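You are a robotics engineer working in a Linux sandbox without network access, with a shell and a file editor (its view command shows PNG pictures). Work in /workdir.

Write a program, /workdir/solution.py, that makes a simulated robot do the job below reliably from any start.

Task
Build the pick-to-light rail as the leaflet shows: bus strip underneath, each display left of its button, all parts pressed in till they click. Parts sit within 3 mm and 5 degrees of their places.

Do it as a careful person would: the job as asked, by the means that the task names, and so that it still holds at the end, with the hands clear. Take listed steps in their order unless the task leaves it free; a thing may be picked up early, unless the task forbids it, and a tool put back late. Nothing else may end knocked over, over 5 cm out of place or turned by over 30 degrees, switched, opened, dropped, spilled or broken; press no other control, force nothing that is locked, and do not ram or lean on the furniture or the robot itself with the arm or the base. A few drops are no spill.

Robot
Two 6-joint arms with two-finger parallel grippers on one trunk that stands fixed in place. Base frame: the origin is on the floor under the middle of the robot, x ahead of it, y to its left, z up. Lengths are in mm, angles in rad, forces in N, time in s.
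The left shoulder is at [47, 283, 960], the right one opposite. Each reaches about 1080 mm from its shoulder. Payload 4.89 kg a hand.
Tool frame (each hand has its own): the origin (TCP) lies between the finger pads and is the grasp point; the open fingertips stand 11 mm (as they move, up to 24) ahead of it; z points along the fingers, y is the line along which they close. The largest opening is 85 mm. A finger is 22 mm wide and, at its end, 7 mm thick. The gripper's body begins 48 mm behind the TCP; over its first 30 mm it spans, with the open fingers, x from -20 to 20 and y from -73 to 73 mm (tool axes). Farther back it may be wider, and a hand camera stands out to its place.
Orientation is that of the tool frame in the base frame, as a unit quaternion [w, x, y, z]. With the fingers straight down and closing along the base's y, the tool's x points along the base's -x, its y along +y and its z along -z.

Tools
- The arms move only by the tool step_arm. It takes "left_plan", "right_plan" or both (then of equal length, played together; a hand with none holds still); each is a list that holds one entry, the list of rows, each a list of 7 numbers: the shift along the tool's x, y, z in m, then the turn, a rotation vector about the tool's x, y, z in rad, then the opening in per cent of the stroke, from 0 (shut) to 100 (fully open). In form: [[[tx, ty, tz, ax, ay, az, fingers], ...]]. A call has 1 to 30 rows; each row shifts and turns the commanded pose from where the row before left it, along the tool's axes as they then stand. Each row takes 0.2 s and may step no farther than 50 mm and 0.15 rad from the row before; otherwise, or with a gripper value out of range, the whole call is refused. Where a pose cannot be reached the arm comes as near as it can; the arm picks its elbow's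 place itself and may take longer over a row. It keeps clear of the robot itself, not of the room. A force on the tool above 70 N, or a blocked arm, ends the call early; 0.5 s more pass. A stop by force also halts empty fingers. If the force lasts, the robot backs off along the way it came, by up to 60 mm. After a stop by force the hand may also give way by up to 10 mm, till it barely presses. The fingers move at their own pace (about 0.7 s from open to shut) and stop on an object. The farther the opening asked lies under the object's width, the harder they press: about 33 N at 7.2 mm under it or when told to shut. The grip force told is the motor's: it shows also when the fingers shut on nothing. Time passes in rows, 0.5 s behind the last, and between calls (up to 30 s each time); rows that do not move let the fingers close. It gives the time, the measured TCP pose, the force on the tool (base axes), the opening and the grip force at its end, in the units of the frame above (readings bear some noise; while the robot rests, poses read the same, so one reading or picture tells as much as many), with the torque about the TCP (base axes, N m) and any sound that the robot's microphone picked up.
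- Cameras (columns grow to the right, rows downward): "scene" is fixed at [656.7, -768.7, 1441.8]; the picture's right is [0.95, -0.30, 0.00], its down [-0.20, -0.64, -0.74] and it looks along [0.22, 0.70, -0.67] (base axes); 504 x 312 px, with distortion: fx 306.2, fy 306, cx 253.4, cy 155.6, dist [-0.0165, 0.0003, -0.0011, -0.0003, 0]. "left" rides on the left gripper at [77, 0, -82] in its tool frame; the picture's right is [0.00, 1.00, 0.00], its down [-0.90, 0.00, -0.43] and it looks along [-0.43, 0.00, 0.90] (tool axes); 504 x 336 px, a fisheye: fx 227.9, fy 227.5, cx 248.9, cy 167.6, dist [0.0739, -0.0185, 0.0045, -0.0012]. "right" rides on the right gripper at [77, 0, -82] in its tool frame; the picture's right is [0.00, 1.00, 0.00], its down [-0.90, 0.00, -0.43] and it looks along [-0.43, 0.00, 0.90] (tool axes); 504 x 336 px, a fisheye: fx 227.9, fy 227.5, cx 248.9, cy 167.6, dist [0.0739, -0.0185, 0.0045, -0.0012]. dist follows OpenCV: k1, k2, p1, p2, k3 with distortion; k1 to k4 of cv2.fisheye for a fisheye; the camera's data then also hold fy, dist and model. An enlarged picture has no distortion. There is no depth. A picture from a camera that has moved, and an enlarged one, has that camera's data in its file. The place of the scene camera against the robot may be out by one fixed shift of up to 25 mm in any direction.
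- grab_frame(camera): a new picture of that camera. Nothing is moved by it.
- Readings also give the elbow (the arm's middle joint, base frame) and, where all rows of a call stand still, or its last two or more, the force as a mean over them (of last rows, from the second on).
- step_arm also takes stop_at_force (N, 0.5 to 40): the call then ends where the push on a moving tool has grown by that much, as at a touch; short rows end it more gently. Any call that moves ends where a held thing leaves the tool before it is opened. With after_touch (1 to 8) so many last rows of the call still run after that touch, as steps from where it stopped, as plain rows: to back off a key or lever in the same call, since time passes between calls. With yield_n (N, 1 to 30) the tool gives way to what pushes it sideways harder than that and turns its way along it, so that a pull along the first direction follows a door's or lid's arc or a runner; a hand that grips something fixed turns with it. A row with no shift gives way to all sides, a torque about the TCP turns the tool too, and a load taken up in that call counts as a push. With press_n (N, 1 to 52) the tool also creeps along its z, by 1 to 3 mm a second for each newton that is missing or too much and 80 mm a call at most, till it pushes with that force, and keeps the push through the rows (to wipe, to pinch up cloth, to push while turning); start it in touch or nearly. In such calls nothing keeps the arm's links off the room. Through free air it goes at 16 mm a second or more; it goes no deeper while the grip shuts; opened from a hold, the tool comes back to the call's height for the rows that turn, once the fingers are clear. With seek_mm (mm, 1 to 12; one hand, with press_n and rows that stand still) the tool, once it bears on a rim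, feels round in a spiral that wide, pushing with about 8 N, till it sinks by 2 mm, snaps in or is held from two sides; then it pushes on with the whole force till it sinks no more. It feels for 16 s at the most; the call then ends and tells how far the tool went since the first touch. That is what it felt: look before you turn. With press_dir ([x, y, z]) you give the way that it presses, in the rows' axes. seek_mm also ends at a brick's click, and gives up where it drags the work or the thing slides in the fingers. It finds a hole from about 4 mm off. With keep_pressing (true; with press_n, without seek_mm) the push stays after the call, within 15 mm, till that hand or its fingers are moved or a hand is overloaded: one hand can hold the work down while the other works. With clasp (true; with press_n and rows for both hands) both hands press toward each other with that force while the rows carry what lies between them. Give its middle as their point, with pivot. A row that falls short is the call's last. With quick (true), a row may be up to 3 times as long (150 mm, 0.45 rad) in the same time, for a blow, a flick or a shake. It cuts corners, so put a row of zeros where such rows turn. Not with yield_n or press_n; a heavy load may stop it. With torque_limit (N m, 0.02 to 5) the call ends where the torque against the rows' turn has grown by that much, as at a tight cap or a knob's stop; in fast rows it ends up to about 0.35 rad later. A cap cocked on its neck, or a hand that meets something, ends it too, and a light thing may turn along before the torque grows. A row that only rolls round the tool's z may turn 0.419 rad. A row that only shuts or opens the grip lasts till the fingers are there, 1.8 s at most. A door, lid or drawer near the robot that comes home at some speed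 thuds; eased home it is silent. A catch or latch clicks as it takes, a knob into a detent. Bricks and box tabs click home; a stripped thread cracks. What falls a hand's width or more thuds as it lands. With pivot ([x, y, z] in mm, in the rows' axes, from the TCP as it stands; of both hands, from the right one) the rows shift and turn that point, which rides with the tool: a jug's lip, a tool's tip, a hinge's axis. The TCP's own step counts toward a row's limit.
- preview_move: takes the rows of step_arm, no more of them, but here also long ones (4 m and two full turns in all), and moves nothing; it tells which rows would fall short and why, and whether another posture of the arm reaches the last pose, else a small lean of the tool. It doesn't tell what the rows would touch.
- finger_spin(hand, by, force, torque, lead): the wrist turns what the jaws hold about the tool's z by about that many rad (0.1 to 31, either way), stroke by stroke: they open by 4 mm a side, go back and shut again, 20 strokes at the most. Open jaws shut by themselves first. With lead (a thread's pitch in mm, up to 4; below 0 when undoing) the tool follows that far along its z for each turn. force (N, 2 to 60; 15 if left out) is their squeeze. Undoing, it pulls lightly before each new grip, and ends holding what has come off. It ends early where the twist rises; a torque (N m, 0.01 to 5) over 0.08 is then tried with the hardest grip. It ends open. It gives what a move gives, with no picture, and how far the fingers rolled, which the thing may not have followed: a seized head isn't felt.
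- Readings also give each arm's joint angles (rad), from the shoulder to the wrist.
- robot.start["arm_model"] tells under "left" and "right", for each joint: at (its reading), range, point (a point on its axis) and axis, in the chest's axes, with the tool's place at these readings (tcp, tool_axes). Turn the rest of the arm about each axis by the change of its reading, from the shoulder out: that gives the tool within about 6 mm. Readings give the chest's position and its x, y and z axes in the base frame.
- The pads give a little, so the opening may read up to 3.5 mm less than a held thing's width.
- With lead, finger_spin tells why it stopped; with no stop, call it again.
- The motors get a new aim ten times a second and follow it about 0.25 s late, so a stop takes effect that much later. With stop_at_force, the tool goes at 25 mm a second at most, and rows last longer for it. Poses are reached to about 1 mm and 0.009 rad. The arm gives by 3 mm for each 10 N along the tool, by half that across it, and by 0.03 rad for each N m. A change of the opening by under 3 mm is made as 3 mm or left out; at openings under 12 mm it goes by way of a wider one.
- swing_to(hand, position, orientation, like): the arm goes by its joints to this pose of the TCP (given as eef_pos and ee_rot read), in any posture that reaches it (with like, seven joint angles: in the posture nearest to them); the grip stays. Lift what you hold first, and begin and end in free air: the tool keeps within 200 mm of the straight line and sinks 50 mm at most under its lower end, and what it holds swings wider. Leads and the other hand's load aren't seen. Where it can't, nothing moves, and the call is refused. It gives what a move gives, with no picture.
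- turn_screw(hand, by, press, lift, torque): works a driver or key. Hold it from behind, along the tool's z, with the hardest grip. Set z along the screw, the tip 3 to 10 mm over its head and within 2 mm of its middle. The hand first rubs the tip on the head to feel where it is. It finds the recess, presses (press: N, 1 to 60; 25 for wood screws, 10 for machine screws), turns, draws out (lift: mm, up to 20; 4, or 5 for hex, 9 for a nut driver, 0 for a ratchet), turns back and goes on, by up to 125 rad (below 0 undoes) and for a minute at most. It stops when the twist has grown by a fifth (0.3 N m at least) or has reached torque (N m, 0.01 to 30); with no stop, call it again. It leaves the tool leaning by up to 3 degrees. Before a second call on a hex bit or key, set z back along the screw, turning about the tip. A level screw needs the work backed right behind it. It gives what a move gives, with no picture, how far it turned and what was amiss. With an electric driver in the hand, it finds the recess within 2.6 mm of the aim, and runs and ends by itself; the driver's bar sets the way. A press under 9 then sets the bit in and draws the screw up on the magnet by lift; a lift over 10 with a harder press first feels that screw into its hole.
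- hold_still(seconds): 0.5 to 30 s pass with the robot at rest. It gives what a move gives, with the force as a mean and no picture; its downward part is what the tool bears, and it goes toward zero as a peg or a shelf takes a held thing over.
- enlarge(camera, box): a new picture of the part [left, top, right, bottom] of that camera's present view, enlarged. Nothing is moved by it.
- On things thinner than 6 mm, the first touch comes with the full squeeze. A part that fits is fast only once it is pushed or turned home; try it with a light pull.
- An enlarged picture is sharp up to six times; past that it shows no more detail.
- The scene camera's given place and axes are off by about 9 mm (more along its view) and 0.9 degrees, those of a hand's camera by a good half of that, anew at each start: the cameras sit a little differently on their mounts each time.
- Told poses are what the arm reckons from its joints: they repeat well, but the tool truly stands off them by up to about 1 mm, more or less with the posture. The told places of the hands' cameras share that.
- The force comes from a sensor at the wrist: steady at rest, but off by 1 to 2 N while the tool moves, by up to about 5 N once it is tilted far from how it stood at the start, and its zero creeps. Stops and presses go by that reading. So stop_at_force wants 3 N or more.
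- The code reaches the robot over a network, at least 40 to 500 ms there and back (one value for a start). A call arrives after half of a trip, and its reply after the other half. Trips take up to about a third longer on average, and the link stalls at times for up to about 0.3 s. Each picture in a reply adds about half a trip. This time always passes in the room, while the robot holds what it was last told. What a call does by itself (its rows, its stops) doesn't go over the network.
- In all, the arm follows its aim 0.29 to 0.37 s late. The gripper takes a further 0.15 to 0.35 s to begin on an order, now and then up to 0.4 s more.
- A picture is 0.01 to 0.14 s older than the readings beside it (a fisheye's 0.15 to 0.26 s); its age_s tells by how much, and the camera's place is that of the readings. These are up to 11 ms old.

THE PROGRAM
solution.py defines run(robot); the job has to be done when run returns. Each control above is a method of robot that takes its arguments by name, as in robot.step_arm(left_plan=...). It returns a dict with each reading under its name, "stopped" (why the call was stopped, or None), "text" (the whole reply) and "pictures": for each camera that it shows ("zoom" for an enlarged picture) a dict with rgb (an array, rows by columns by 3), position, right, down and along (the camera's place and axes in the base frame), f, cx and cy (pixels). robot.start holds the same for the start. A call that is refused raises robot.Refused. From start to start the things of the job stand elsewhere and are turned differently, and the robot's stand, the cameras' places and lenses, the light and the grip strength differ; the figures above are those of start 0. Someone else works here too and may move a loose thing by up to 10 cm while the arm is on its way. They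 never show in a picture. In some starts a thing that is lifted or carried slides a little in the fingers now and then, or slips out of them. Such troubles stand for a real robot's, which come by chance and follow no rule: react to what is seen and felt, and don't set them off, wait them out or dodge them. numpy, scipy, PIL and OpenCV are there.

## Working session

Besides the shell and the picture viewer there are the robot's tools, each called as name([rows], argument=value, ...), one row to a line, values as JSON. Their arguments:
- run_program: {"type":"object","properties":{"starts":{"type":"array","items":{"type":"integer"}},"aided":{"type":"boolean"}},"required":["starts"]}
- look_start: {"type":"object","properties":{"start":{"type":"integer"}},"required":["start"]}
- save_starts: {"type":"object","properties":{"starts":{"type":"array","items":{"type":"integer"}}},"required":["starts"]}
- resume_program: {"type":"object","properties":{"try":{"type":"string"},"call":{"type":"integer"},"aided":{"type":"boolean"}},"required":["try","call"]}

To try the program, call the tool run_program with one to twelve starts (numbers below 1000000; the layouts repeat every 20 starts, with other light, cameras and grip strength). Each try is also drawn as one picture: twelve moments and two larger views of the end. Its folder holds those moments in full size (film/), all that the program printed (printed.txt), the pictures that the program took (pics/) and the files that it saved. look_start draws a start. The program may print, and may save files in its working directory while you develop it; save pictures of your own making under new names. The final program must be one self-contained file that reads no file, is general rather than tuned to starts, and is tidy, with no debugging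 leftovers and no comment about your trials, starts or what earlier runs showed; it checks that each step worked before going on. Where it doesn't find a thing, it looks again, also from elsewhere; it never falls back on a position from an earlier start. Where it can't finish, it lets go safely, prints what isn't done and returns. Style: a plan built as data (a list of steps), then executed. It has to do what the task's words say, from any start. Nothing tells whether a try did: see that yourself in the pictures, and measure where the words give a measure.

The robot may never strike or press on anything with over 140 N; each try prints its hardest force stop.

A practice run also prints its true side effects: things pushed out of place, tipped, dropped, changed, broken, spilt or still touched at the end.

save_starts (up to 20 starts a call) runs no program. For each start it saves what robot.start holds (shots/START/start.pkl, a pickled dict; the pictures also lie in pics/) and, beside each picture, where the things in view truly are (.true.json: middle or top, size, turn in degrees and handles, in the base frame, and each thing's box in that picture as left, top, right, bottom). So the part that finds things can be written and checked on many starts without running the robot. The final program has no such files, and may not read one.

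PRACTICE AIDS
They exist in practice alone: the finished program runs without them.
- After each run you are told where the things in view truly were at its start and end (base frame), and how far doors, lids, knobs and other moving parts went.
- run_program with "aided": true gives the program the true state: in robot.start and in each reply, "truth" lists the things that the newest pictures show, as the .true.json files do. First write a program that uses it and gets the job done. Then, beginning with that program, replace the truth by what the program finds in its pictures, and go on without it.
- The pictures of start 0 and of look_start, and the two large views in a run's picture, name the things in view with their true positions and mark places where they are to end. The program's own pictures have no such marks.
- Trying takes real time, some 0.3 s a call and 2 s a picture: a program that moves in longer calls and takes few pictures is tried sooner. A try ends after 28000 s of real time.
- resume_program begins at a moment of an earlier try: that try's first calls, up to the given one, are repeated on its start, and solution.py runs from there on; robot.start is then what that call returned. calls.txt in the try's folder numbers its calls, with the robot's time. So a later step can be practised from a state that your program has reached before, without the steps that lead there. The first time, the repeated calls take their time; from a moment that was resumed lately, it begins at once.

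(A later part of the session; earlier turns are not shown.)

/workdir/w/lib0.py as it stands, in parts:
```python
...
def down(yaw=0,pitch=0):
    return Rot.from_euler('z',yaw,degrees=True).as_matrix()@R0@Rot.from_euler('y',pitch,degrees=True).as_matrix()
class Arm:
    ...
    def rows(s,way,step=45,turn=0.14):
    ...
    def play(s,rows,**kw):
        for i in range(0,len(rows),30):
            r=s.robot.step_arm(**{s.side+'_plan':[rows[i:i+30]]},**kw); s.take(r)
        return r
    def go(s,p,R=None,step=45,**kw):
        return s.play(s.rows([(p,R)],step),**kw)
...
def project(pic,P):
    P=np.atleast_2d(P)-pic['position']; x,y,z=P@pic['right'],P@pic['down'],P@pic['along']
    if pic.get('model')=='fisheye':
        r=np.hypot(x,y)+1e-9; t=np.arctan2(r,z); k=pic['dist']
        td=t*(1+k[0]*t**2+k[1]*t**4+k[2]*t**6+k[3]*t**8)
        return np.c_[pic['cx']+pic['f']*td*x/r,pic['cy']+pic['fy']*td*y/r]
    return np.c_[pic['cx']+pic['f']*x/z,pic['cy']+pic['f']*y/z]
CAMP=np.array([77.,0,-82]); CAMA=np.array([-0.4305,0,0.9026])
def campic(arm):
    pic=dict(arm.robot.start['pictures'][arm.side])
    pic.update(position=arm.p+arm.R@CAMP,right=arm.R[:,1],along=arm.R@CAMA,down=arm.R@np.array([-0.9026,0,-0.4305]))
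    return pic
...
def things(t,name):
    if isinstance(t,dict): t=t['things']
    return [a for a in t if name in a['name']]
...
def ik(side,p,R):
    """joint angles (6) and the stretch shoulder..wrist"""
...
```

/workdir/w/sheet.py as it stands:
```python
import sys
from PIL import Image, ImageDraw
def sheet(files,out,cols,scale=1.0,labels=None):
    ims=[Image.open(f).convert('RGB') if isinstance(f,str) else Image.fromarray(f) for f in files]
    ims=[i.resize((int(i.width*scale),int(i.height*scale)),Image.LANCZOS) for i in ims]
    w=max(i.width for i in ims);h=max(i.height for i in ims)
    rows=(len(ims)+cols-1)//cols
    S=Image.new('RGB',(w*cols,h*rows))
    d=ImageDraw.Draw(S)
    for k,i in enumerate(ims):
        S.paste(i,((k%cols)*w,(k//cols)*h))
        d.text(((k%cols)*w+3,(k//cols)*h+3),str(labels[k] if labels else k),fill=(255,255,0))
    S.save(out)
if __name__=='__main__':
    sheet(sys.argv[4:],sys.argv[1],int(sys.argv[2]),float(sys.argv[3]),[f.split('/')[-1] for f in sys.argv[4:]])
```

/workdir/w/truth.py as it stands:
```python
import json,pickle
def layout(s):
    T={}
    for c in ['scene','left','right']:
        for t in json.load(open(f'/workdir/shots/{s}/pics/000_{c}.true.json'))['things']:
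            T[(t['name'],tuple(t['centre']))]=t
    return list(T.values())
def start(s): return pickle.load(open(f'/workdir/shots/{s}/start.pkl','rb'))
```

View /workdir/w/a.png

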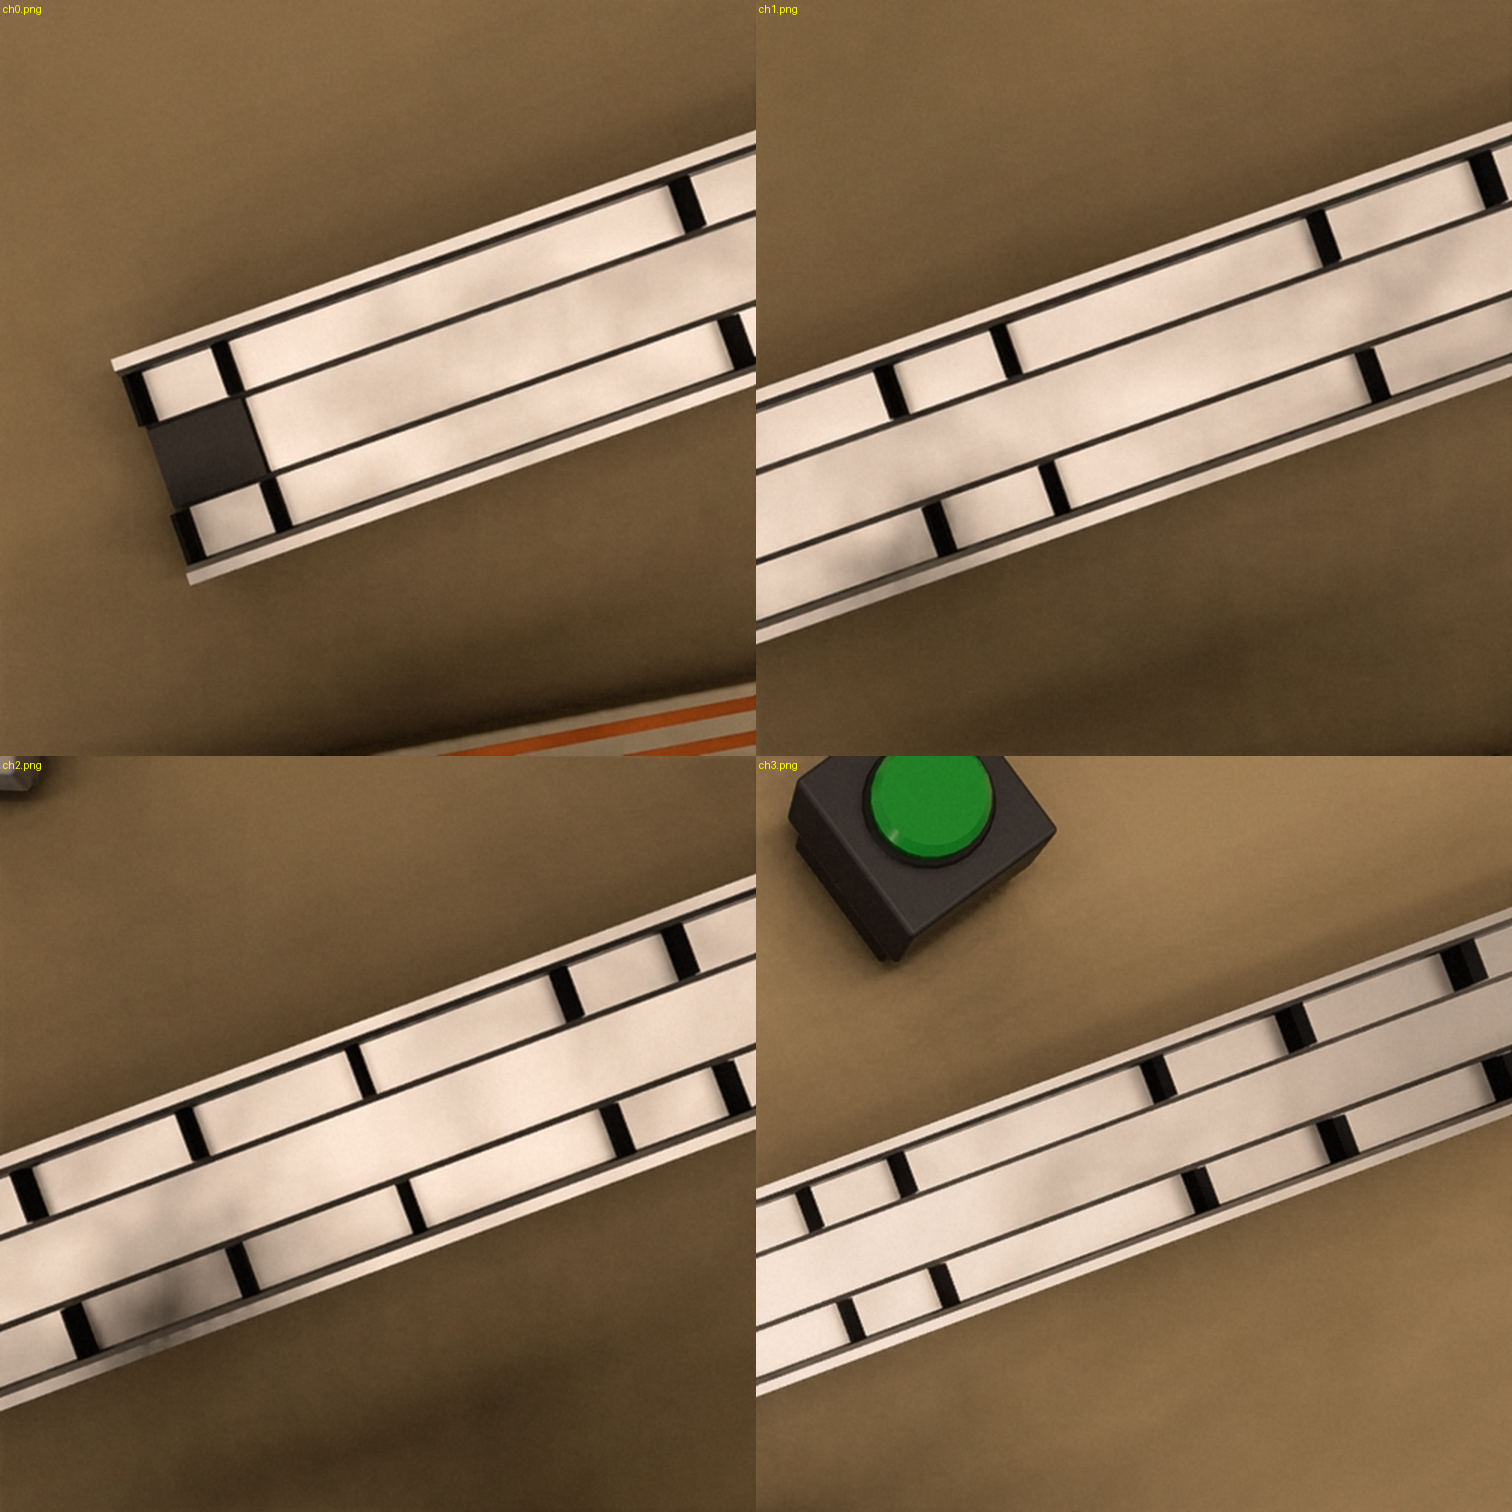

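```bash
cd /workdir; cat >> w/lib0.py <<'E'
def ok(side,p,R):
    k=ik(side,p,R); return k['d']<808 and abs(k['roll'])<2.95 and k['w1z']>850
def view(P,az,el,dist):
    R=down(az,-(90-el-25.5)); c=np.array(P,float)-dist*(R@CAMA)
    return c-R@CAMP,R
def zoomc(arm,P,half,name):
    u,v=project(campic(arm),np.array(P,float))[0]
    r=arm.robot.enlarge(camera=arm.side,box=[int(round(u-half)),int(round(v-half)),int(round(u+half)),int(round(v+half))])
    p=r['pictures']['zoom']
    pickle.dump(dict(pic=p,p=arm.p,R=arm.R,truth=r.get('truth'),text=r['text']),open(name+'.pkl','wb'))
    Image.fromarray(p['rgb']).save(name+'.png')
    return r
E
cat > w/e1.py <<'E'
def run(robot):
    T=robot.start['truth']
    A={'left':Arm(robot,'left'),'right':Arm(robot,'right')}
    park={'left':[450,550,1050],'right':[450,-550,1050]}
    A['right'].go(park['right'])
    for side in ('left','right'):
      L=A[side]
      for i,t in enumerate(things(T,'')):
        P=np.array(t['centre'])
        if (P[1]<0)==(side=='left'): continue
        if 'bus' in t['name']: P=P+np.array([-0.156,-0.988,0])*54
        if 'channel' in t['name']: P=P+[0,235,0]
        n=0
        for k in range(4):
          az=(t['yaw']+90*k+180)%360-180
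          if abs(az)>100: continue
          for el in (22,):
            p,R=view(P,az,el,230)
            if not ok(side,p,R): print('no',t['name'],az,el); continue
            L.play(L.rows([([*L.p[:2],900],None),([*p[:2],900],R),(p,R)]))
            r=zoomc(L,P,45 if t['size'][0]>50 else 36,f'p{i}_{k}')
            print(i,k,t['name'],np.round(L.p-p,1),r['text'][:12],r['pictures']['zoom']['rgb'].shape)
      L.play(L.rows([([*L.p[:2],950],None),(park[side],down())]))
E
cat w/lib0.py w/e1.py > solution.py
```

```text
(no output)
```

run_program(starts=[19], aided=true)

```text
start 19: the program ran to its end; ended at 135 s after 59 calls; force stops 0; side effects: none; picture: runs/007_start19/film.png
truly, at the start (base frame, mm): light rail channel middle [813.0, 50.0, 749.0], turned -90.0 degrees; bus strip middle [724.0, 129.0, 754.0], turned 81.0 degrees; rail end cap middle [647.0, -182.0, 748.0], turned 26.0 degrees; long display module middle [827.0, -337.0, 751.0], turned 39.0 degrees; narrow blank cover middle [915.0, 92.0, 749.0], turned 68.0 degrees; short display module middle [889.0, 508.0, 751.0], turned 45.0 degrees; wide blank cover middle [924.0, -367.0, 749.0], turned -44.0 degrees; button module middle [893.0, -33.0, 751.0], turned -74.0 degrees; narrow blank cover middle [970.0, -68.0, 749.0], turned 67.0 degrees; short display module middle [945.0, -228.0, 751.0], turned -153.0 degrees; wide blank cover middle [787.0, 421.0, 749.0], turned -150.0 degrees; button module middle [927.0, 350.0, 751.0], turned -135.0 degrees; bay lamp middle [619.0, 179.0, 757.0], turned -119.0 degrees; rail end cap middle [988.0, 168.0, 748.0], turned 118.0 degrees
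truly, at the end (base frame, mm): light rail channel middle [813.0, 50.0, 749.0], turned -90.0 degrees; bus strip middle [724.0, 129.0, 754.0], turned 81.0 degrees; rail end cap middle [647.0, -182.0, 748.0], turned 26.0 degrees; long display module middle [827.0, -337.0, 751.0], turned 39.0 degrees; narrow blank cover middle [915.0, 92.0, 749.0], turned 68.0 degrees; short display module middle [889.0, 508.0, 751.0], turned 45.0 degrees; wide blank cover middle [924.0, -367.0, 749.0], turned -44.0 degrees; button module middle [893.0, -33.0, 751.0], turned -74.0 degrees; narrow blank cover middle [970.0, -68.0, 749.0], turned 67.0 degrees; short display module middle [945.0, -228.0, 751.0], turned -153.0 degrees; wide blank cover middle [787.0, 421.0, 749.0], turned -150.0 degrees; button module middle [927.0, 350.0, 751.0], turned -135.0 degrees; bay lamp middle [619.0, 179.0, 757.0], turned -119.0 degrees; rail end cap middle [988.0, 168.0, 748.0], turned 118.0 degrees
0 0 light rail channel [-0.3  0.9  0.4] 5.48 times;  (504, 504, 3)
0 1 light rail channel [ 0.2 -0.6 -1.2] 5.47 times;  (504, 504, 3)
0 2 light rail channel [-0.4 -0.8  0.5] 5.48 times;  (504, 504, 3)
1 0 bus strip [ 0.3 -0.3  0.2] 5.48 times;  (504, 504, 3)
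1 2 bus strip [ -28.5 -172.3   67.5] 4.88 times;  (504, 504, 3)
1 3 bus strip [-0.1 -0.3 -0.6] 5.48 times;  (504, 504, 3)
no narrow blank cover 68.0 22
4 3 narrow blank cover [-0.2 -0.1  1. ] 6.89 times;  (504, 504, 3)
5 0 short display module [0.1 0.2 0.8] 5.48 times;  (504, 504, 3)
5 3 short display module [-0.8 -0.4 -0. ] 5.48 times;  (504, 504, 3)
10 1 wide blank cover [0.  0.4 0.1] 6.90 times;  (504, 504, 3)
10 2 wide blank cover [ 0.4 -0.5 -0.4] 6.90 times;  (504, 504, 3)
11 1 button module [-0.2  0.7  0.3] 6.90 times;  (504, 504, 3)
11 2 button module [ 0.1 -0.3 -1.3] 6.90 times;  (504, 504, 3)
12 1 bay lamp [-0.1 -0.6  0.7] 6.90 times;  (504, 504, 3)
12 2 bay lamp [0.3 0.5 0.3] 6.90 times;  (504, 504, 3)
13 2 rail end cap [ 0.2 -1.1  1.2] 6.89 times;  (504, 504, 3)
13 3 rail end cap [ 0.1  0.2 -0.9] 6.90 times;  (504, 504, 3)
2 0 rail end cap [-0.8 -0.6 -0.9] 6.90 times;  (504, 504, 3)
2 3 rail end cap [ 0.7 -0.1 -0.4] 6.90 times;  (504, 504, 3)
3 0 long display module [ 0.1  0.1 -0.8] 5.47 times;  (504, 504, 3)
3 3 long display module [-0.1  0.3  0.3] 5.48 times;  (504, 504, 3)
6 0 wide blank cover [0.2 0.9 0.3] 6.90 times;  (504, 504, 3)
6 1 wide blank cover [ 0.1 -1.2 -0.2] 6.90 times;  (504, 504, 3)
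no button module -74.0 22
7 1 button module [ 1.   1.2 -0.1] 6.90 times;  (504, 504, 3)
8 0 narrow blank cover [-0.  -1.   0.6] 6.90 times;  (504, 504, 3)
8 3 narrow blank cover [-0.9  0.5  0.7] 6.90 times;  (504, 504, 3)
9 1 short display module [ 0.9  0.2 -0.6] 5.48 times;  (504, 504, 3)
9 2 short display module [ 0.2 -0.3  0.2] 5.47 times;  (504, 504, 3)
```

```bash
cd /workdir/runs/007_start19;  python3 ../../w/sheet.py ../../w/a.png 3 1 p0_1.png p1_0.png p1_3.png p13_2.png p13_3.png p2_0.png p2_3.png p8_0.png p8_3.png;  python3 ../../w/sheet.py ../../w/b.png 3 1 p3_0.png p3_3.png p5_0.png p5_3.png p11_1.png p11_2.png p12_1.png p12_2.png p10_1.png
```

```text
(no output)
```

View /workdir/w/a.png

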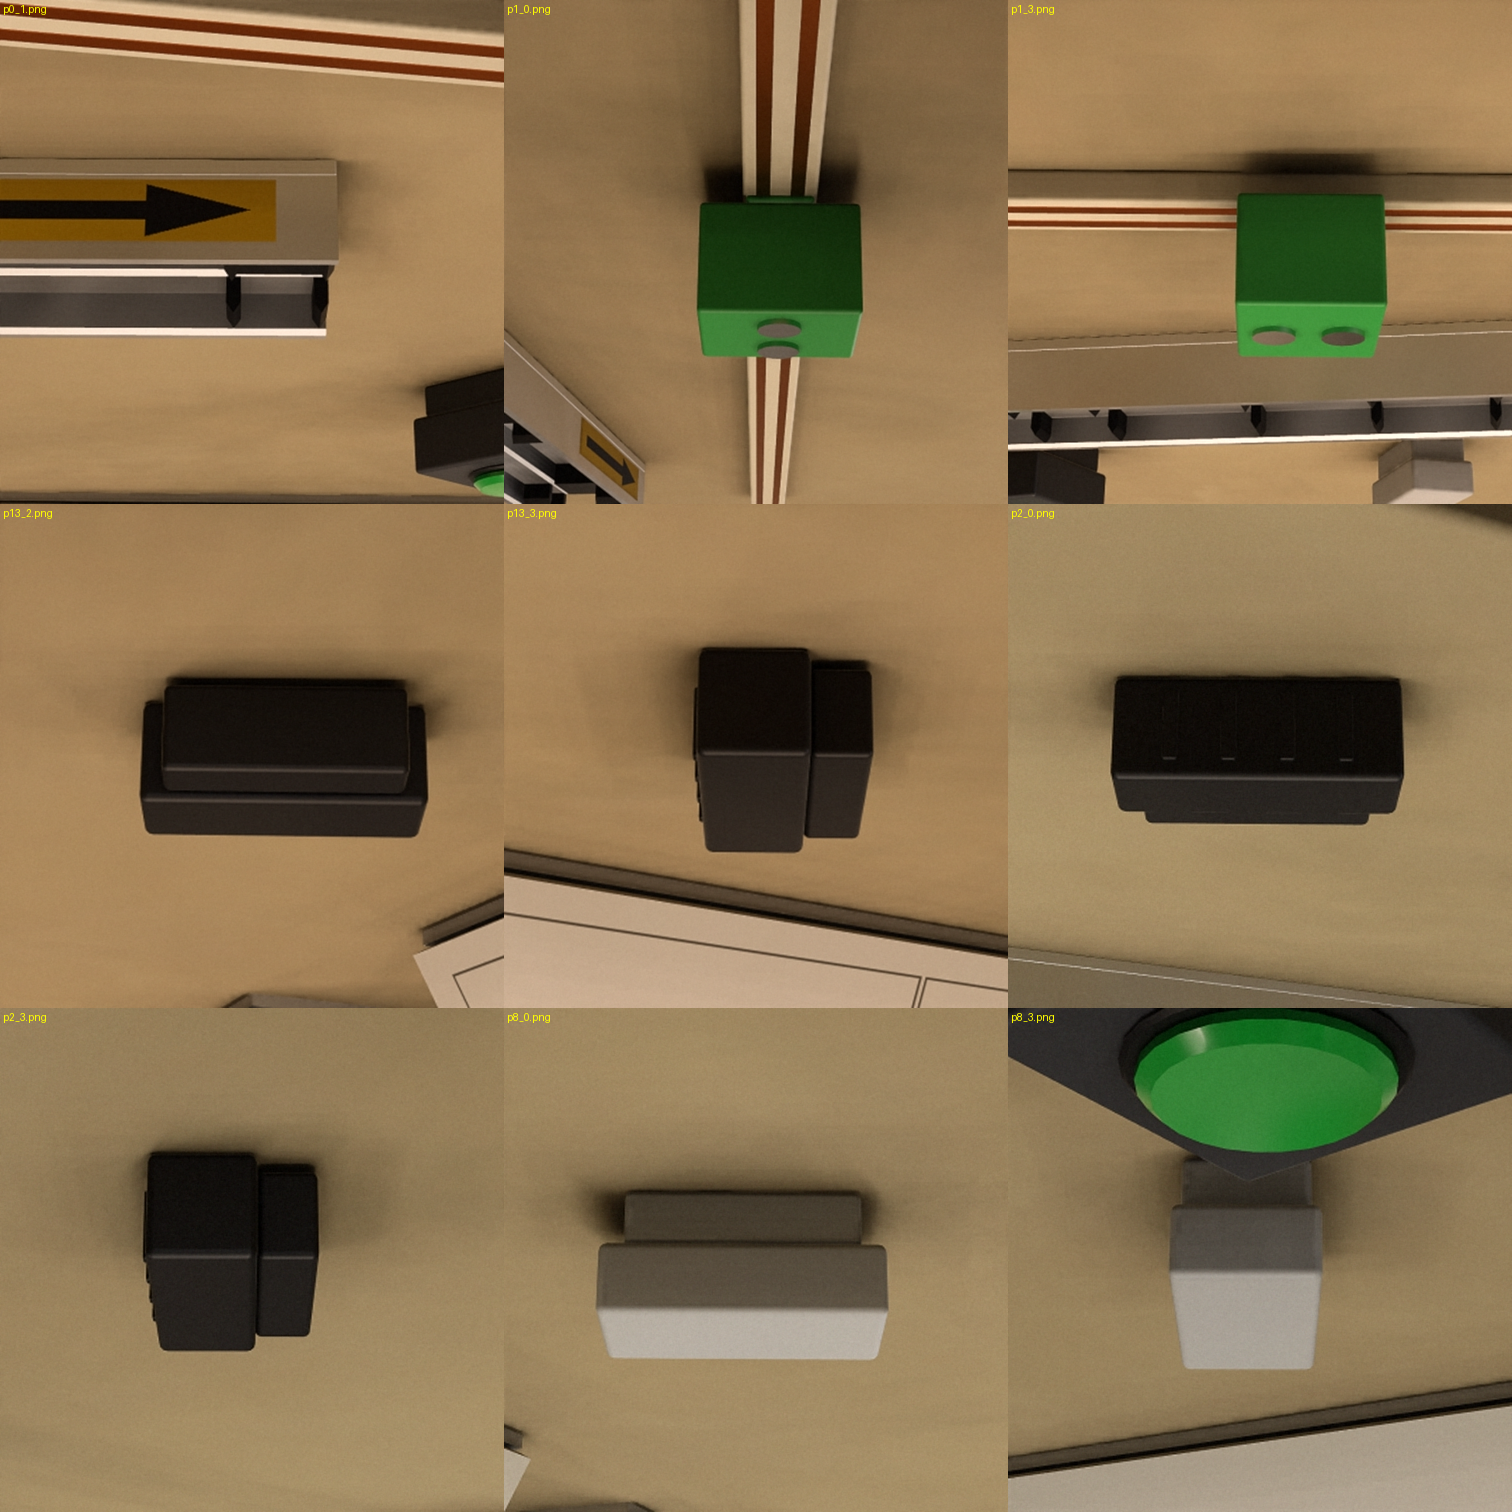

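View /workdir/w/b.png

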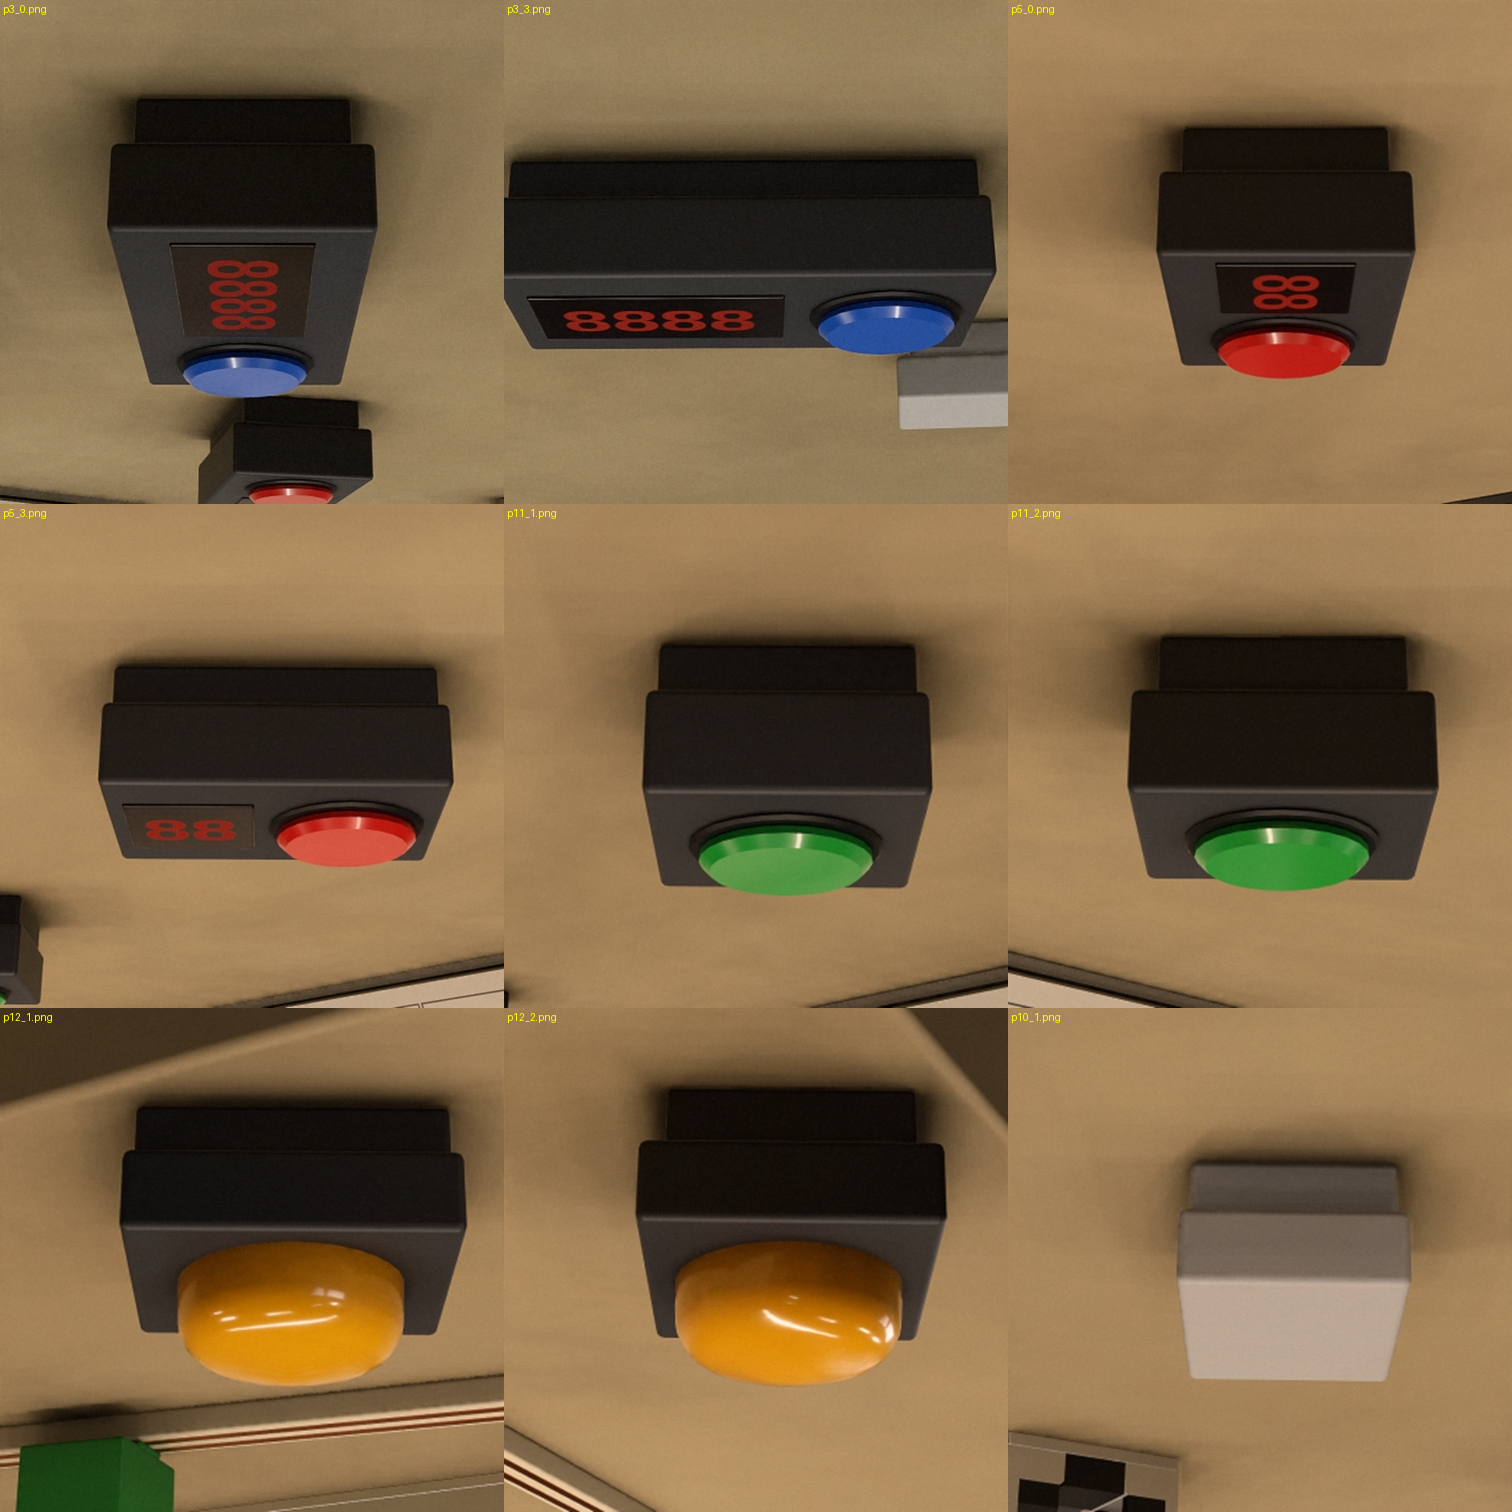

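```bash
cd /workdir; cat > w/meas.py <<'E'
import numpy as np, cv2, pickle, sys, glob
from scipy.spatial.transform import Rotation as Rot
from scipy.optimize import least_squares
sys.path.insert(0,'/workdir/w')
class Cam:
    def __init__(s,pic,fix=np.zeros(6)):
        s.pic=pic; s.rgb=pic['rgb']; A=np.array([pic['right'],pic['down'],pic['along']],float)
        u,_,vt=np.linalg.svd(A); A=u@vt
        s.pos=np.array(pic['position'])+A.T@fix[:3]; s.A=Rot.from_rotvec(fix[3:]).as_matrix().T@A
        s.f,s.c=pic['f'],np.array([pic['cx'],pic['cy']])
    def project(s,P):
        q=(P-s.pos)@s.A.T; return s.c+s.f*q[...,:2]/q[...,2:]
def rect(cam,origin,ex,ey,xs,ys):
    X,Y=np.meshgrid(xs,ys); P=np.array(origin)+X[...,None]*np.array(ex)+Y[...,None]*np.array(ey)
    uv=cam.project(P).astype(np.float32)
    return cv2.remap(cam.rgb,uv[...,0],uv[...,1],cv2.INTER_CUBIC)
E
cat > w/t.py <<'E'
from meas import *
from PIL import Image
ims=[]
for n,box in (('p0_1',(200,140,360,350)),('p0_0',None),('p0_2',None)):
    d=pickle.load(open(f'/workdir/runs/007_start19/{n}.pkl','rb')); a=d['pic']['rgb']
    a=(255*(a/255.)**0.55).astype(np.uint8)[::-1,::-1]
    ims.append(a)
ims[0]=cv2.resize(ims[0][140:360,130:350],(756,756),interpolation=cv2.INTER_CUBIC)
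ims[1]=cv2.resize(ims[1][60:400,82:422],(756,756),interpolation=cv2.INTER_CUBIC)
Image.fromarray(np.hstack(ims[:2])).save('/workdir/w/a.png')
E
cd w; python3 t.py
```

```text
(no output)
```

View /workdir/w/a.png

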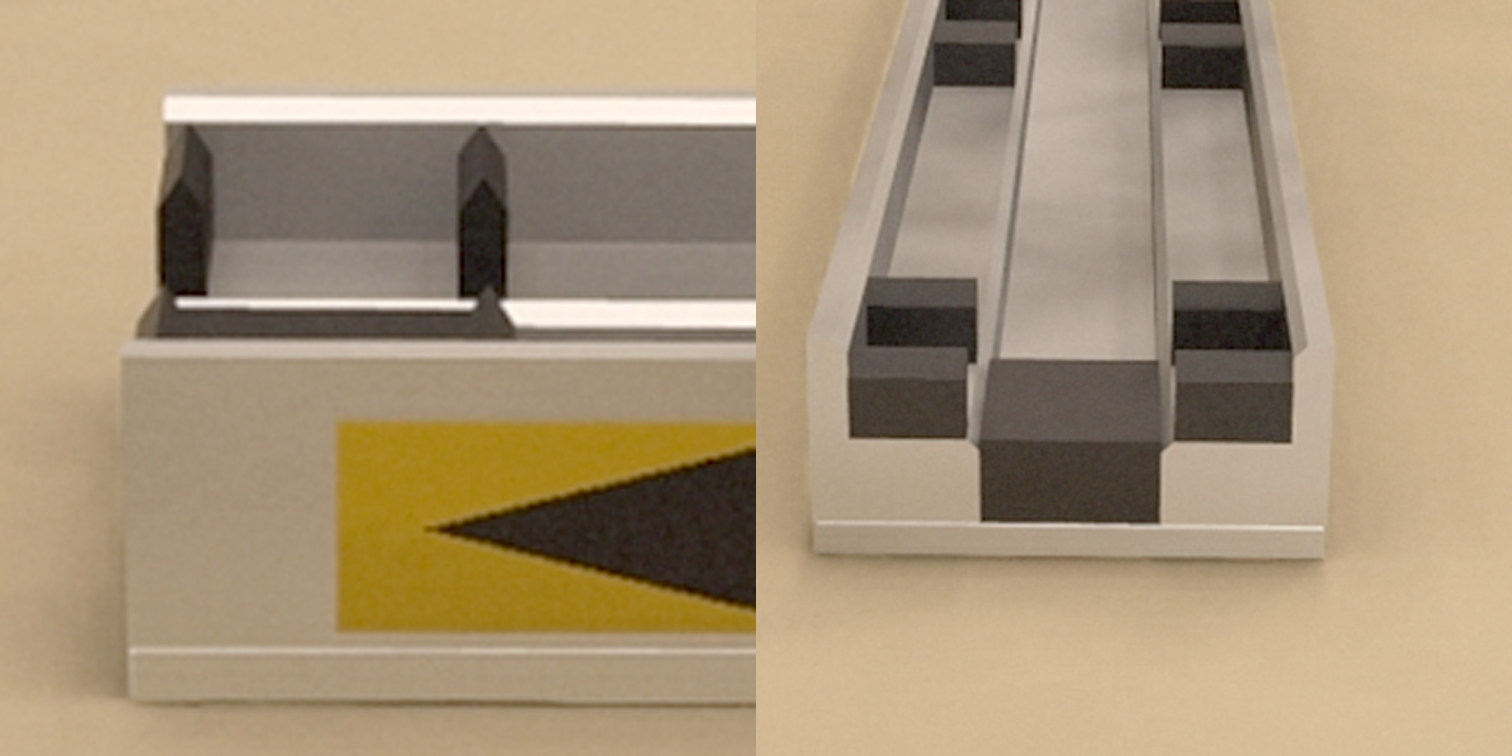

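```bash
cd /workdir; cat >> w/meas.py <<'E'
from scipy.ndimage import gaussian_filter1d
def box_edges(lo,hi,r=0.,skip=()):
    lo,hi=np.array(lo,float),np.array(hi,float); out=[]; I=np.eye(3)
    for k in range(3):
        i,j=[a for a in range(3) if a!=k]
        for si in(-1,1):
            for sj in(-1,1):
                if any(s in skip for s in((i,si),(j,sj))): continue
                a=np.zeros(3); a[i]=(hi if si>0 else lo)[i]; a[j]=(hi if sj>0 else lo)[j]; b=a.copy(); a[k]=lo[k]; b[k]=hi[k]
                out.append((a,b,si*I[i],sj*I[j],r))
    return out
def hidden(P,eye,boxes):
    d=eye-P; h=np.zeros(len(P),bool)
    for lo,hi in boxes:
        with np.errstate(all='ignore'):
            t0=(np.array(lo)-P)/d; t1=(np.array(hi)-P)/d
        a=np.minimum(t0,t1).max(1); b=np.maximum(t0,t1).min(1)
        h|=(b>np.maximum(a,0)+0.002)
    return h
def points(edges,eye,idx=None,spacing=2.0):
    if idx is None:
        idx=[]
        for e,(a,b,n1,n2,r) in enumerate(edges):
            if (eye-a)@n1<=0 and (eye-a)@n2<=0: continue
            L=np.linalg.norm(b-a); n=int((L-3)/spacing)+1
            if L<3.5: continue
            idx+=[(e,f,((eye-a)@n1>0)and((eye-a)@n2>0)) for f in (0.5+(np.arange(n)-(n-1)/2)*spacing/L)]
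    e=np.array([i[0] for i in idx]); f=np.array([i[1] for i in idx]); cr=np.array([i[2] for i in idx])
    a,b,n1,n2,r=[np.array([x[k] for x in edges])[e] for k in range(5)]
    S=a+(b-a)*f[:,None]; t=(b-a)/np.linalg.norm(b-a,axis=1)[:,None]
    m=np.cross(t,eye-S); m/=np.linalg.norm(m,axis=1)[:,None]; m*=np.sign((m*(n1+n2)).sum(1))[:,None]
    m[cr]=(n1+n2)[cr]/2**.5
    return S+r[:,None]*(m-n1-n2),t,idx,S
def search(cam,P,t,reach):
    uv=cam.project(P); tv=cam.project(P+t)-uv; sc=np.linalg.norm(tv,axis=1); tv/=sc[:,None]; n=np.c_[-tv[:,1],tv[:,0]]
    s=np.arange(-reach-4,reach+4.01,.5); w=np.linspace(-.8,.8,5)
    G=uv[:,None,None]+s[None,:,None,None]*n[:,None,None]+(w[None,None,:,None]*(tv*sc[:,None])[:,None,None])
    G=G.astype(np.float32).reshape(len(P),-1,2)
    pr=cv2.remap(cam.rgb.astype(np.float32),G[...,0],G[...,1],cv2.INTER_LINEAR).reshape(len(P),len(s),5,3).mean(2)
    g=np.linalg.norm(gaussian_filter1d(pr,1.6,axis=1,order=1),axis=2)
    pk=(g[:,1:-1]>=g[:,:-2])&(g[:,1:-1]>g[:,2:])&(abs(s[1:-1])<=reach)
    k=np.argmax(pk*g[:,1:-1]*np.exp(-(s[1:-1]/reach)**2),1)+1; i=np.arange(len(P))
    off=s[k]+.25*(g[i,k-1]-g[i,k+1])/(g[i,k-1]-2*g[i,k]+g[i,k+1]-1e-9)
    H,W=cam.rgb.shape[:2]
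    good=pk[i,k-1]&(g[i,k]>1.5)&(uv[:,0]>5)&(uv[:,0]<W-5)&(uv[:,1]>5)&(uv[:,1]<H-5)
    return uv+off[:,None]*n,n,good
def draw(cam,P,name=None,up=1,extra=None):
    im=np.ascontiguousarray((255*(cam.rgb/255.)**0.6).astype(np.uint8)); im=cv2.resize(im,None,fx=up,fy=up,interpolation=cv2.INTER_CUBIC)
    for u,v in (cam.project(P)+.5)*up-.5:
        if abs(u)<5000 and abs(v)<5000: cv2.circle(im,(int(u*16),int(v*16)),14,(0,255,255),-1,cv2.LINE_AA,4)
    return im
E
cat > w/t.py <<'E'
from meas import *
from truth import *
from sheet import sheet
D='/workdir/runs/007_start19/'
T=pickle.load(open(D+'p0_0.pkl','rb'))
names='ch bus cap long narrow short wide button narrow short wide button lamp cap'.split()
tr=[(813,50,-90),(724,129,81),(647,-182,26),(827,-337,39),(915,92,68),(889,508,45),(924,-367,-44),(893,-33,-74),(970,-68,67),(945,-228,-153),(787,421,-150),(927,350,-135),(619,179,-119),(988,168,118)]
dims=dict(W=40.,fw=33.5,fh=9.,inset=1.5,r=.8,longL=83.,shortL=57.,buttonL=37.,lampL=45.,wideL=30.,narrowL=20.,capL=15.,longH=23.,shortH=23.,buttonH=23.,lampH=20.,wideH=19.,narrowH=19.,capH=22.5,
  sw=13.,sh=6.,gL=26.,gW=28.,g0=9.5,g1=28.,gx=-54.)
def model(k,d):
    if k=='bus':
        b=[((-227.5,-d['sw']/2,0),(227.5,d['sw']/2,d['sh'])),((d['gx']-d['gL']/2,-d['gW']/2,d['g0']),(d['gx']+d['gL']/2,d['gW']/2,d['g1']))]
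        return b,box_edges(*b[0],0.2,[(2,-1)])+box_edges(*b[1],d['r'])
    L,H=d[k+'L'],d[k+'H']
    b=[((-L/2,-d['W']/2,d['fh']),(L/2,d['W']/2,H)),((-L/2+d['inset'],-d['fw']/2,0),(L/2-d['inset'],d['fw']/2,d['fh']))]
    e=box_edges(*b[0],d['r'],[(0,1)] if 0 else [])+box_edges(*b[1],d['r'],[(2,1)]+([] if k=='cap' else [(2,-1)]))
    if k=='lamp': b=b+[((-16,-16,20),(16,16,34))]
    if k in('button',): b=b+[((-13,-13,23),(13,13,27))]
    if k in('short','long'): b=b+[((L/2-28,-12,23),(L/2-3,12,27))]
    return b,e
files=[f for f in sorted(glob.glob(D+'p*_*.pkl')) if 'p0_' not in f and 'p1_2' not in f and 'p8_3' not in f and 'p4_' not in f and 'p7_' not in f]
obs=[(int(f.split('/p')[-1].split('_')[0]),pickle.load(open(f,'rb'))['pic'],f) for f in files]
keys=list(dims)
# free: dims, one 3-D shift per picture, one yaw per picture, camera rotations
def unpack(x): return dict(zip(keys,x[:len(keys)])),x[len(keys):len(keys)+6].reshape(2,3),x[len(keys)+6:].reshape(-1,4)
def place(i,o,d):
    R=Rot.from_euler('z',tr[i][2]+o[3],degrees=True).as_matrix(); p=np.array([tr[i][0],tr[i][1],740.])+o[:3]
    if names[i]=='cap':
        R=R@Rot.from_euler('y',-90,degrees=True).as_matrix(); p=p+[0,0,d['capL']/2]-R[:,2]*11.5
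    return R,p
x=np.r_[[dims[k] for k in keys],np.zeros(6),np.zeros(4*len(obs))]
x0=x.copy()
def cams(j,cr): return Cam(obs[j][1],np.r_[0,0,0,cr[int(tr[obs[j][0]][1]<0)]*0.01])
# coarse start
for j,(i,pic,f) in enumerate(obs):
    d,cr,O=unpack(x); R,p=place(i,O[j],d); c=cams(j,cr); b,e=model(names[i],d); eye=R.T@(c.pos-p)
    P,t,idx,S=points(e,eye); v=~hidden(S,eye,b); uv=c.project(P[v]@R.T+p)
    g=cv2.GaussianBlur(np.sqrt(c.rgb.astype(np.float32)),(0,0),2); g=np.sqrt((cv2.Sobel(g,-1,1,0)**2+cv2.Sobel(g,-1,0,1)**2).sum(2))
    best=max((g[np.clip(uv[:,1]+dv,0,503).astype(int),np.clip(uv[:,0]+du,0,503).astype(int)].sum(),du,dv) for du in range(-60,61,2) for dv in range(-60,61,2))
    O[j,:3]=(c.A[0]*best[1]+c.A[1]*best[2])*230/c.f
for it,reach in enumerate([8,6,4,3,2.5,2]):
    d,cr,O=unpack(x); M=[]
    for j,(i,pic,f) in enumerate(obs):
        R,p=place(i,O[j],d); c=cams(j,cr); b,e=model(names[i],d); eye=R.T@(c.pos-p)
        P,t,idx,S=points(e,eye); q,n,good=search(c,P@R.T+p,t@R.T,reach); good&=~hidden(S,eye,b)&((S@R.T+p)[:,2]>741)
        M.append(([a for a,g in zip(idx,good) if g],q[good],n[good]))
    def res(x,parts=False):
        d,cr,O=unpack(x); out=[]
        for j,(i,pic,f) in enumerate(obs):
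            R,p=place(i,O[j],d); c=cams(j,cr); b,e=model(names[i],d); eye=R.T@(c.pos-p)
            P=points(e,eye,M[j][0])[0]; out.append(((c.project(P@R.T+p)-M[j][1])*M[j][2]).sum(1))
        if parts: return out
        return np.r_[np.concatenate(out),(d['W']-40)*50,(x-x0)*0.05]
    x=least_squares(res,x,loss='soft_l1',f_scale=.5,max_nfev=6).x
    print(it,np.median(abs(res(x))),{k:round(float(v),2) for k,v in unpack(x)[0].items()},flush=True)
d,cr,O=unpack(x); print(cr); ims=[]
for j,(i,pic,f) in enumerate(obs):
    R,p=place(i,O[j],d); c=cams(j,cr); b,e=model(names[i],d); eye=R.T@(c.pos-p)
    P=points(e,eye,M[j][0])[0]; ims.append(draw(c,P@R.T+p)); print(f[-9:],np.round(c.A@O[j,:3],1),round(O[j,3],1),round(np.median(abs(res(x,True)[j])),2))
sheet([ims[k] for k in (0,3,5,7,8,9)],'/workdir/w/a.png',3)
E
cd w; time python3 t.py
```

```text
0 0.8372214721139123 {'W': 40.21, 'fw': 33.59, 'fh': 9.04, 'inset': 1.27, 'r': -0.01, 'longL': 83.23, 'shortL': 57.36, 'buttonL': 36.93, 'lampL': 45.19, 'wideL': 30.42, 'narrowL': 20.01, 'capL': 14.98, 'longH': 22.99, 'shortH': 22.69, 'buttonH': 22.92, 'lampH': 20.34, 'wideH': 18.59, 'narrowH': 18.77, 'capH': 23.2, 'sw': 12.97, 'sh': 5.98, 'gL': 26.0, 'gW': 27.94, 'g0': 9.42, 'g1': 28.04, 'gx': -54.37}
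1 0.7006741604416384 {'W': 40.38, 'fw': 33.61, 'fh': 8.99, 'inset': 1.2, 'r': -0.04, 'longL': 83.3, 'shortL': 57.47, 'buttonL': 36.93, 'lampL': 45.23, 'wideL': 30.42, 'narrowL': 20.04, 'capL': 15.07, 'longH': 22.85, 'shortH': 22.68, 'buttonH': 22.93, 'lampH': 20.33, 'wideH': 18.61, 'narrowH': 18.58, 'capH': 23.23, 'sw': 12.97, 'sh': 5.94, 'gL': 25.95, 'gW': 27.95, 'g0': 9.41, 'g1': 28.09, 'gx': -54.25}
2 0.43511955446953193 {'W': 40.53, 'fw': 33.79, 'fh': 8.63, 'inset': 1.2, 'r': 0.42, 'longL': 83.97, 'shortL': 57.79, 'buttonL': 37.02, 'lampL': 45.49, 'wideL': 30.54, 'narrowL': 20.56, 'capL': 15.5, 'longH': 22.8, 'shortH': 22.71, 'buttonH': 22.96, 'lampH': 20.22, 'wideH': 18.36, 'narrowH': 18.0, 'capH': 23.25, 'sw': 12.89, 'sh': 5.5, 'gL': 25.6, 'gW': 28.17, 'g0': 9.8, 'g1': 28.01, 'gx': -54.24}
3 0.42480181817005086 {'W': 40.48, 'fw': 33.79, 'fh': 8.51, 'inset': 1.18, 'r': 0.39, 'longL': 83.92, 'shortL': 57.79, 'buttonL': 37.02, 'lampL': 45.48, 'wideL': 30.54, 'narrowL': 20.63, 'capL': 15.42, 'longH': 23.23, 'shortH': 22.65, 'buttonH': 23.01, 'lampH': 20.17, 'wideH': 18.24, 'narrowH': 18.0, 'capH': 23.33, 'sw': 12.89, 'sh': 5.47, 'gL': 25.7, 'gW': 28.2, 'g0': 9.79, 'g1': 28.01, 'gx': -54.27}
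4 0.2725297606173024 {'W': 40.49, 'fw': 33.72, 'fh': 8.38, 'inset': 1.19, 'r': 0.63, 'longL': 83.21, 'shortL': 57.95, 'buttonL': 37.01, 'lampL': 45.59, 'wideL': 30.6, 'narrowL': 21.93, 'capL': 15.83, 'longH': 23.42, 'shortH': 22.68, 'buttonH': 22.96, 'lampH': 20.11, 'wideH': 18.16, 'narrowH': 18.03, 'capH': 23.44, 'sw': 12.86, 'sh': 5.46, 'gL': 25.93, 'gW': 28.22, 'g0': 9.69, 'g1': 27.96, 'gx': -54.25}
5 0.2442543169686195 {'W': 40.5, 'fw': 33.68, 'fh': 8.39, 'inset': 1.18, 'r': 0.61, 'longL': 84.06, 'shortL': 58.01, 'buttonL': 37.21, 'lampL': 45.52, 'wideL': 30.57, 'narrowL': 21.3, 'capL': 15.78, 'longH': 23.31, 'shortH': 22.69, 'buttonH': 22.97, 'lampH': 20.04, 'wideH': 18.16, 'narrowH': 18.03, 'capH': 23.44, 'sw': 12.84, 'sh': 5.34, 'gL': 25.92, 'gW': 28.16, 'g0': 9.59, 'g1': 27.91, 'gx': -54.26}
[[ 0.2221815  -0.04587983 -1.07291805]
 [ 0.05234504  0.05157637 -0.29578466]]
p10_1.pkl [ 4.1  0.7 -1.2] -0.0 0.31
p10_2.pkl [ 3.6 -0.2  0.2] 0.3 0.29
p11_1.pkl [4.2 0.4 0.1] 0.4 0.14
p11_2.pkl [ 3.6 -0.4 -0.2] 0.6 0.1
p12_1.pkl [ 3.6 -0.5 -0.4] 0.4 0.37
p12_2.pkl [ 3.6 -0.8 -3.1] 0.4 0.37
p13_2.pkl [ 4.2 -0.3 -1.5] -0.1 0.85
p13_3.pkl [ 3.3 -0.9 -1.1] -0.1 0.28
/p1_0.pkl [ 2.8 -7.6  0.1] -0.9 0.58
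/p1_3.pkl [ 8.  -0.4 -0.1] 0.6 0.1
/p2_0.pkl [-1.  -0.   0.3] -0.3 0.15
/p2_3.pkl [-2.9  0.1  0.5] 0.0 0.6
/p3_0.pkl [-0.9  1.1  1.2] 0.2 0.16
/p3_3.pkl [-2.   0.1  0.9] -0.6 0.56
/p5_0.pkl [3.9 1.3 0.7] 0.7 0.12
/p5_3.pkl [ 3.   0.3 -0.1] 0.6 0.54
/p6_0.pkl [-1.8  0.5  0. ] -0.5 0.44
/p6_1.pkl [-0.8  1.9  0.8] -0.4 0.56
/p8_0.pkl [-1.   1.6 -0. ] 0.2 0.27
/p9_1.pkl [-2.4  0.4  0.3] -0.0 0.14
/p9_2.pkl [-0.7  0.6 -0.3] -0.1 0.1
real	0m13.192s
user	0m13.889s
sys	0m0.333s
```

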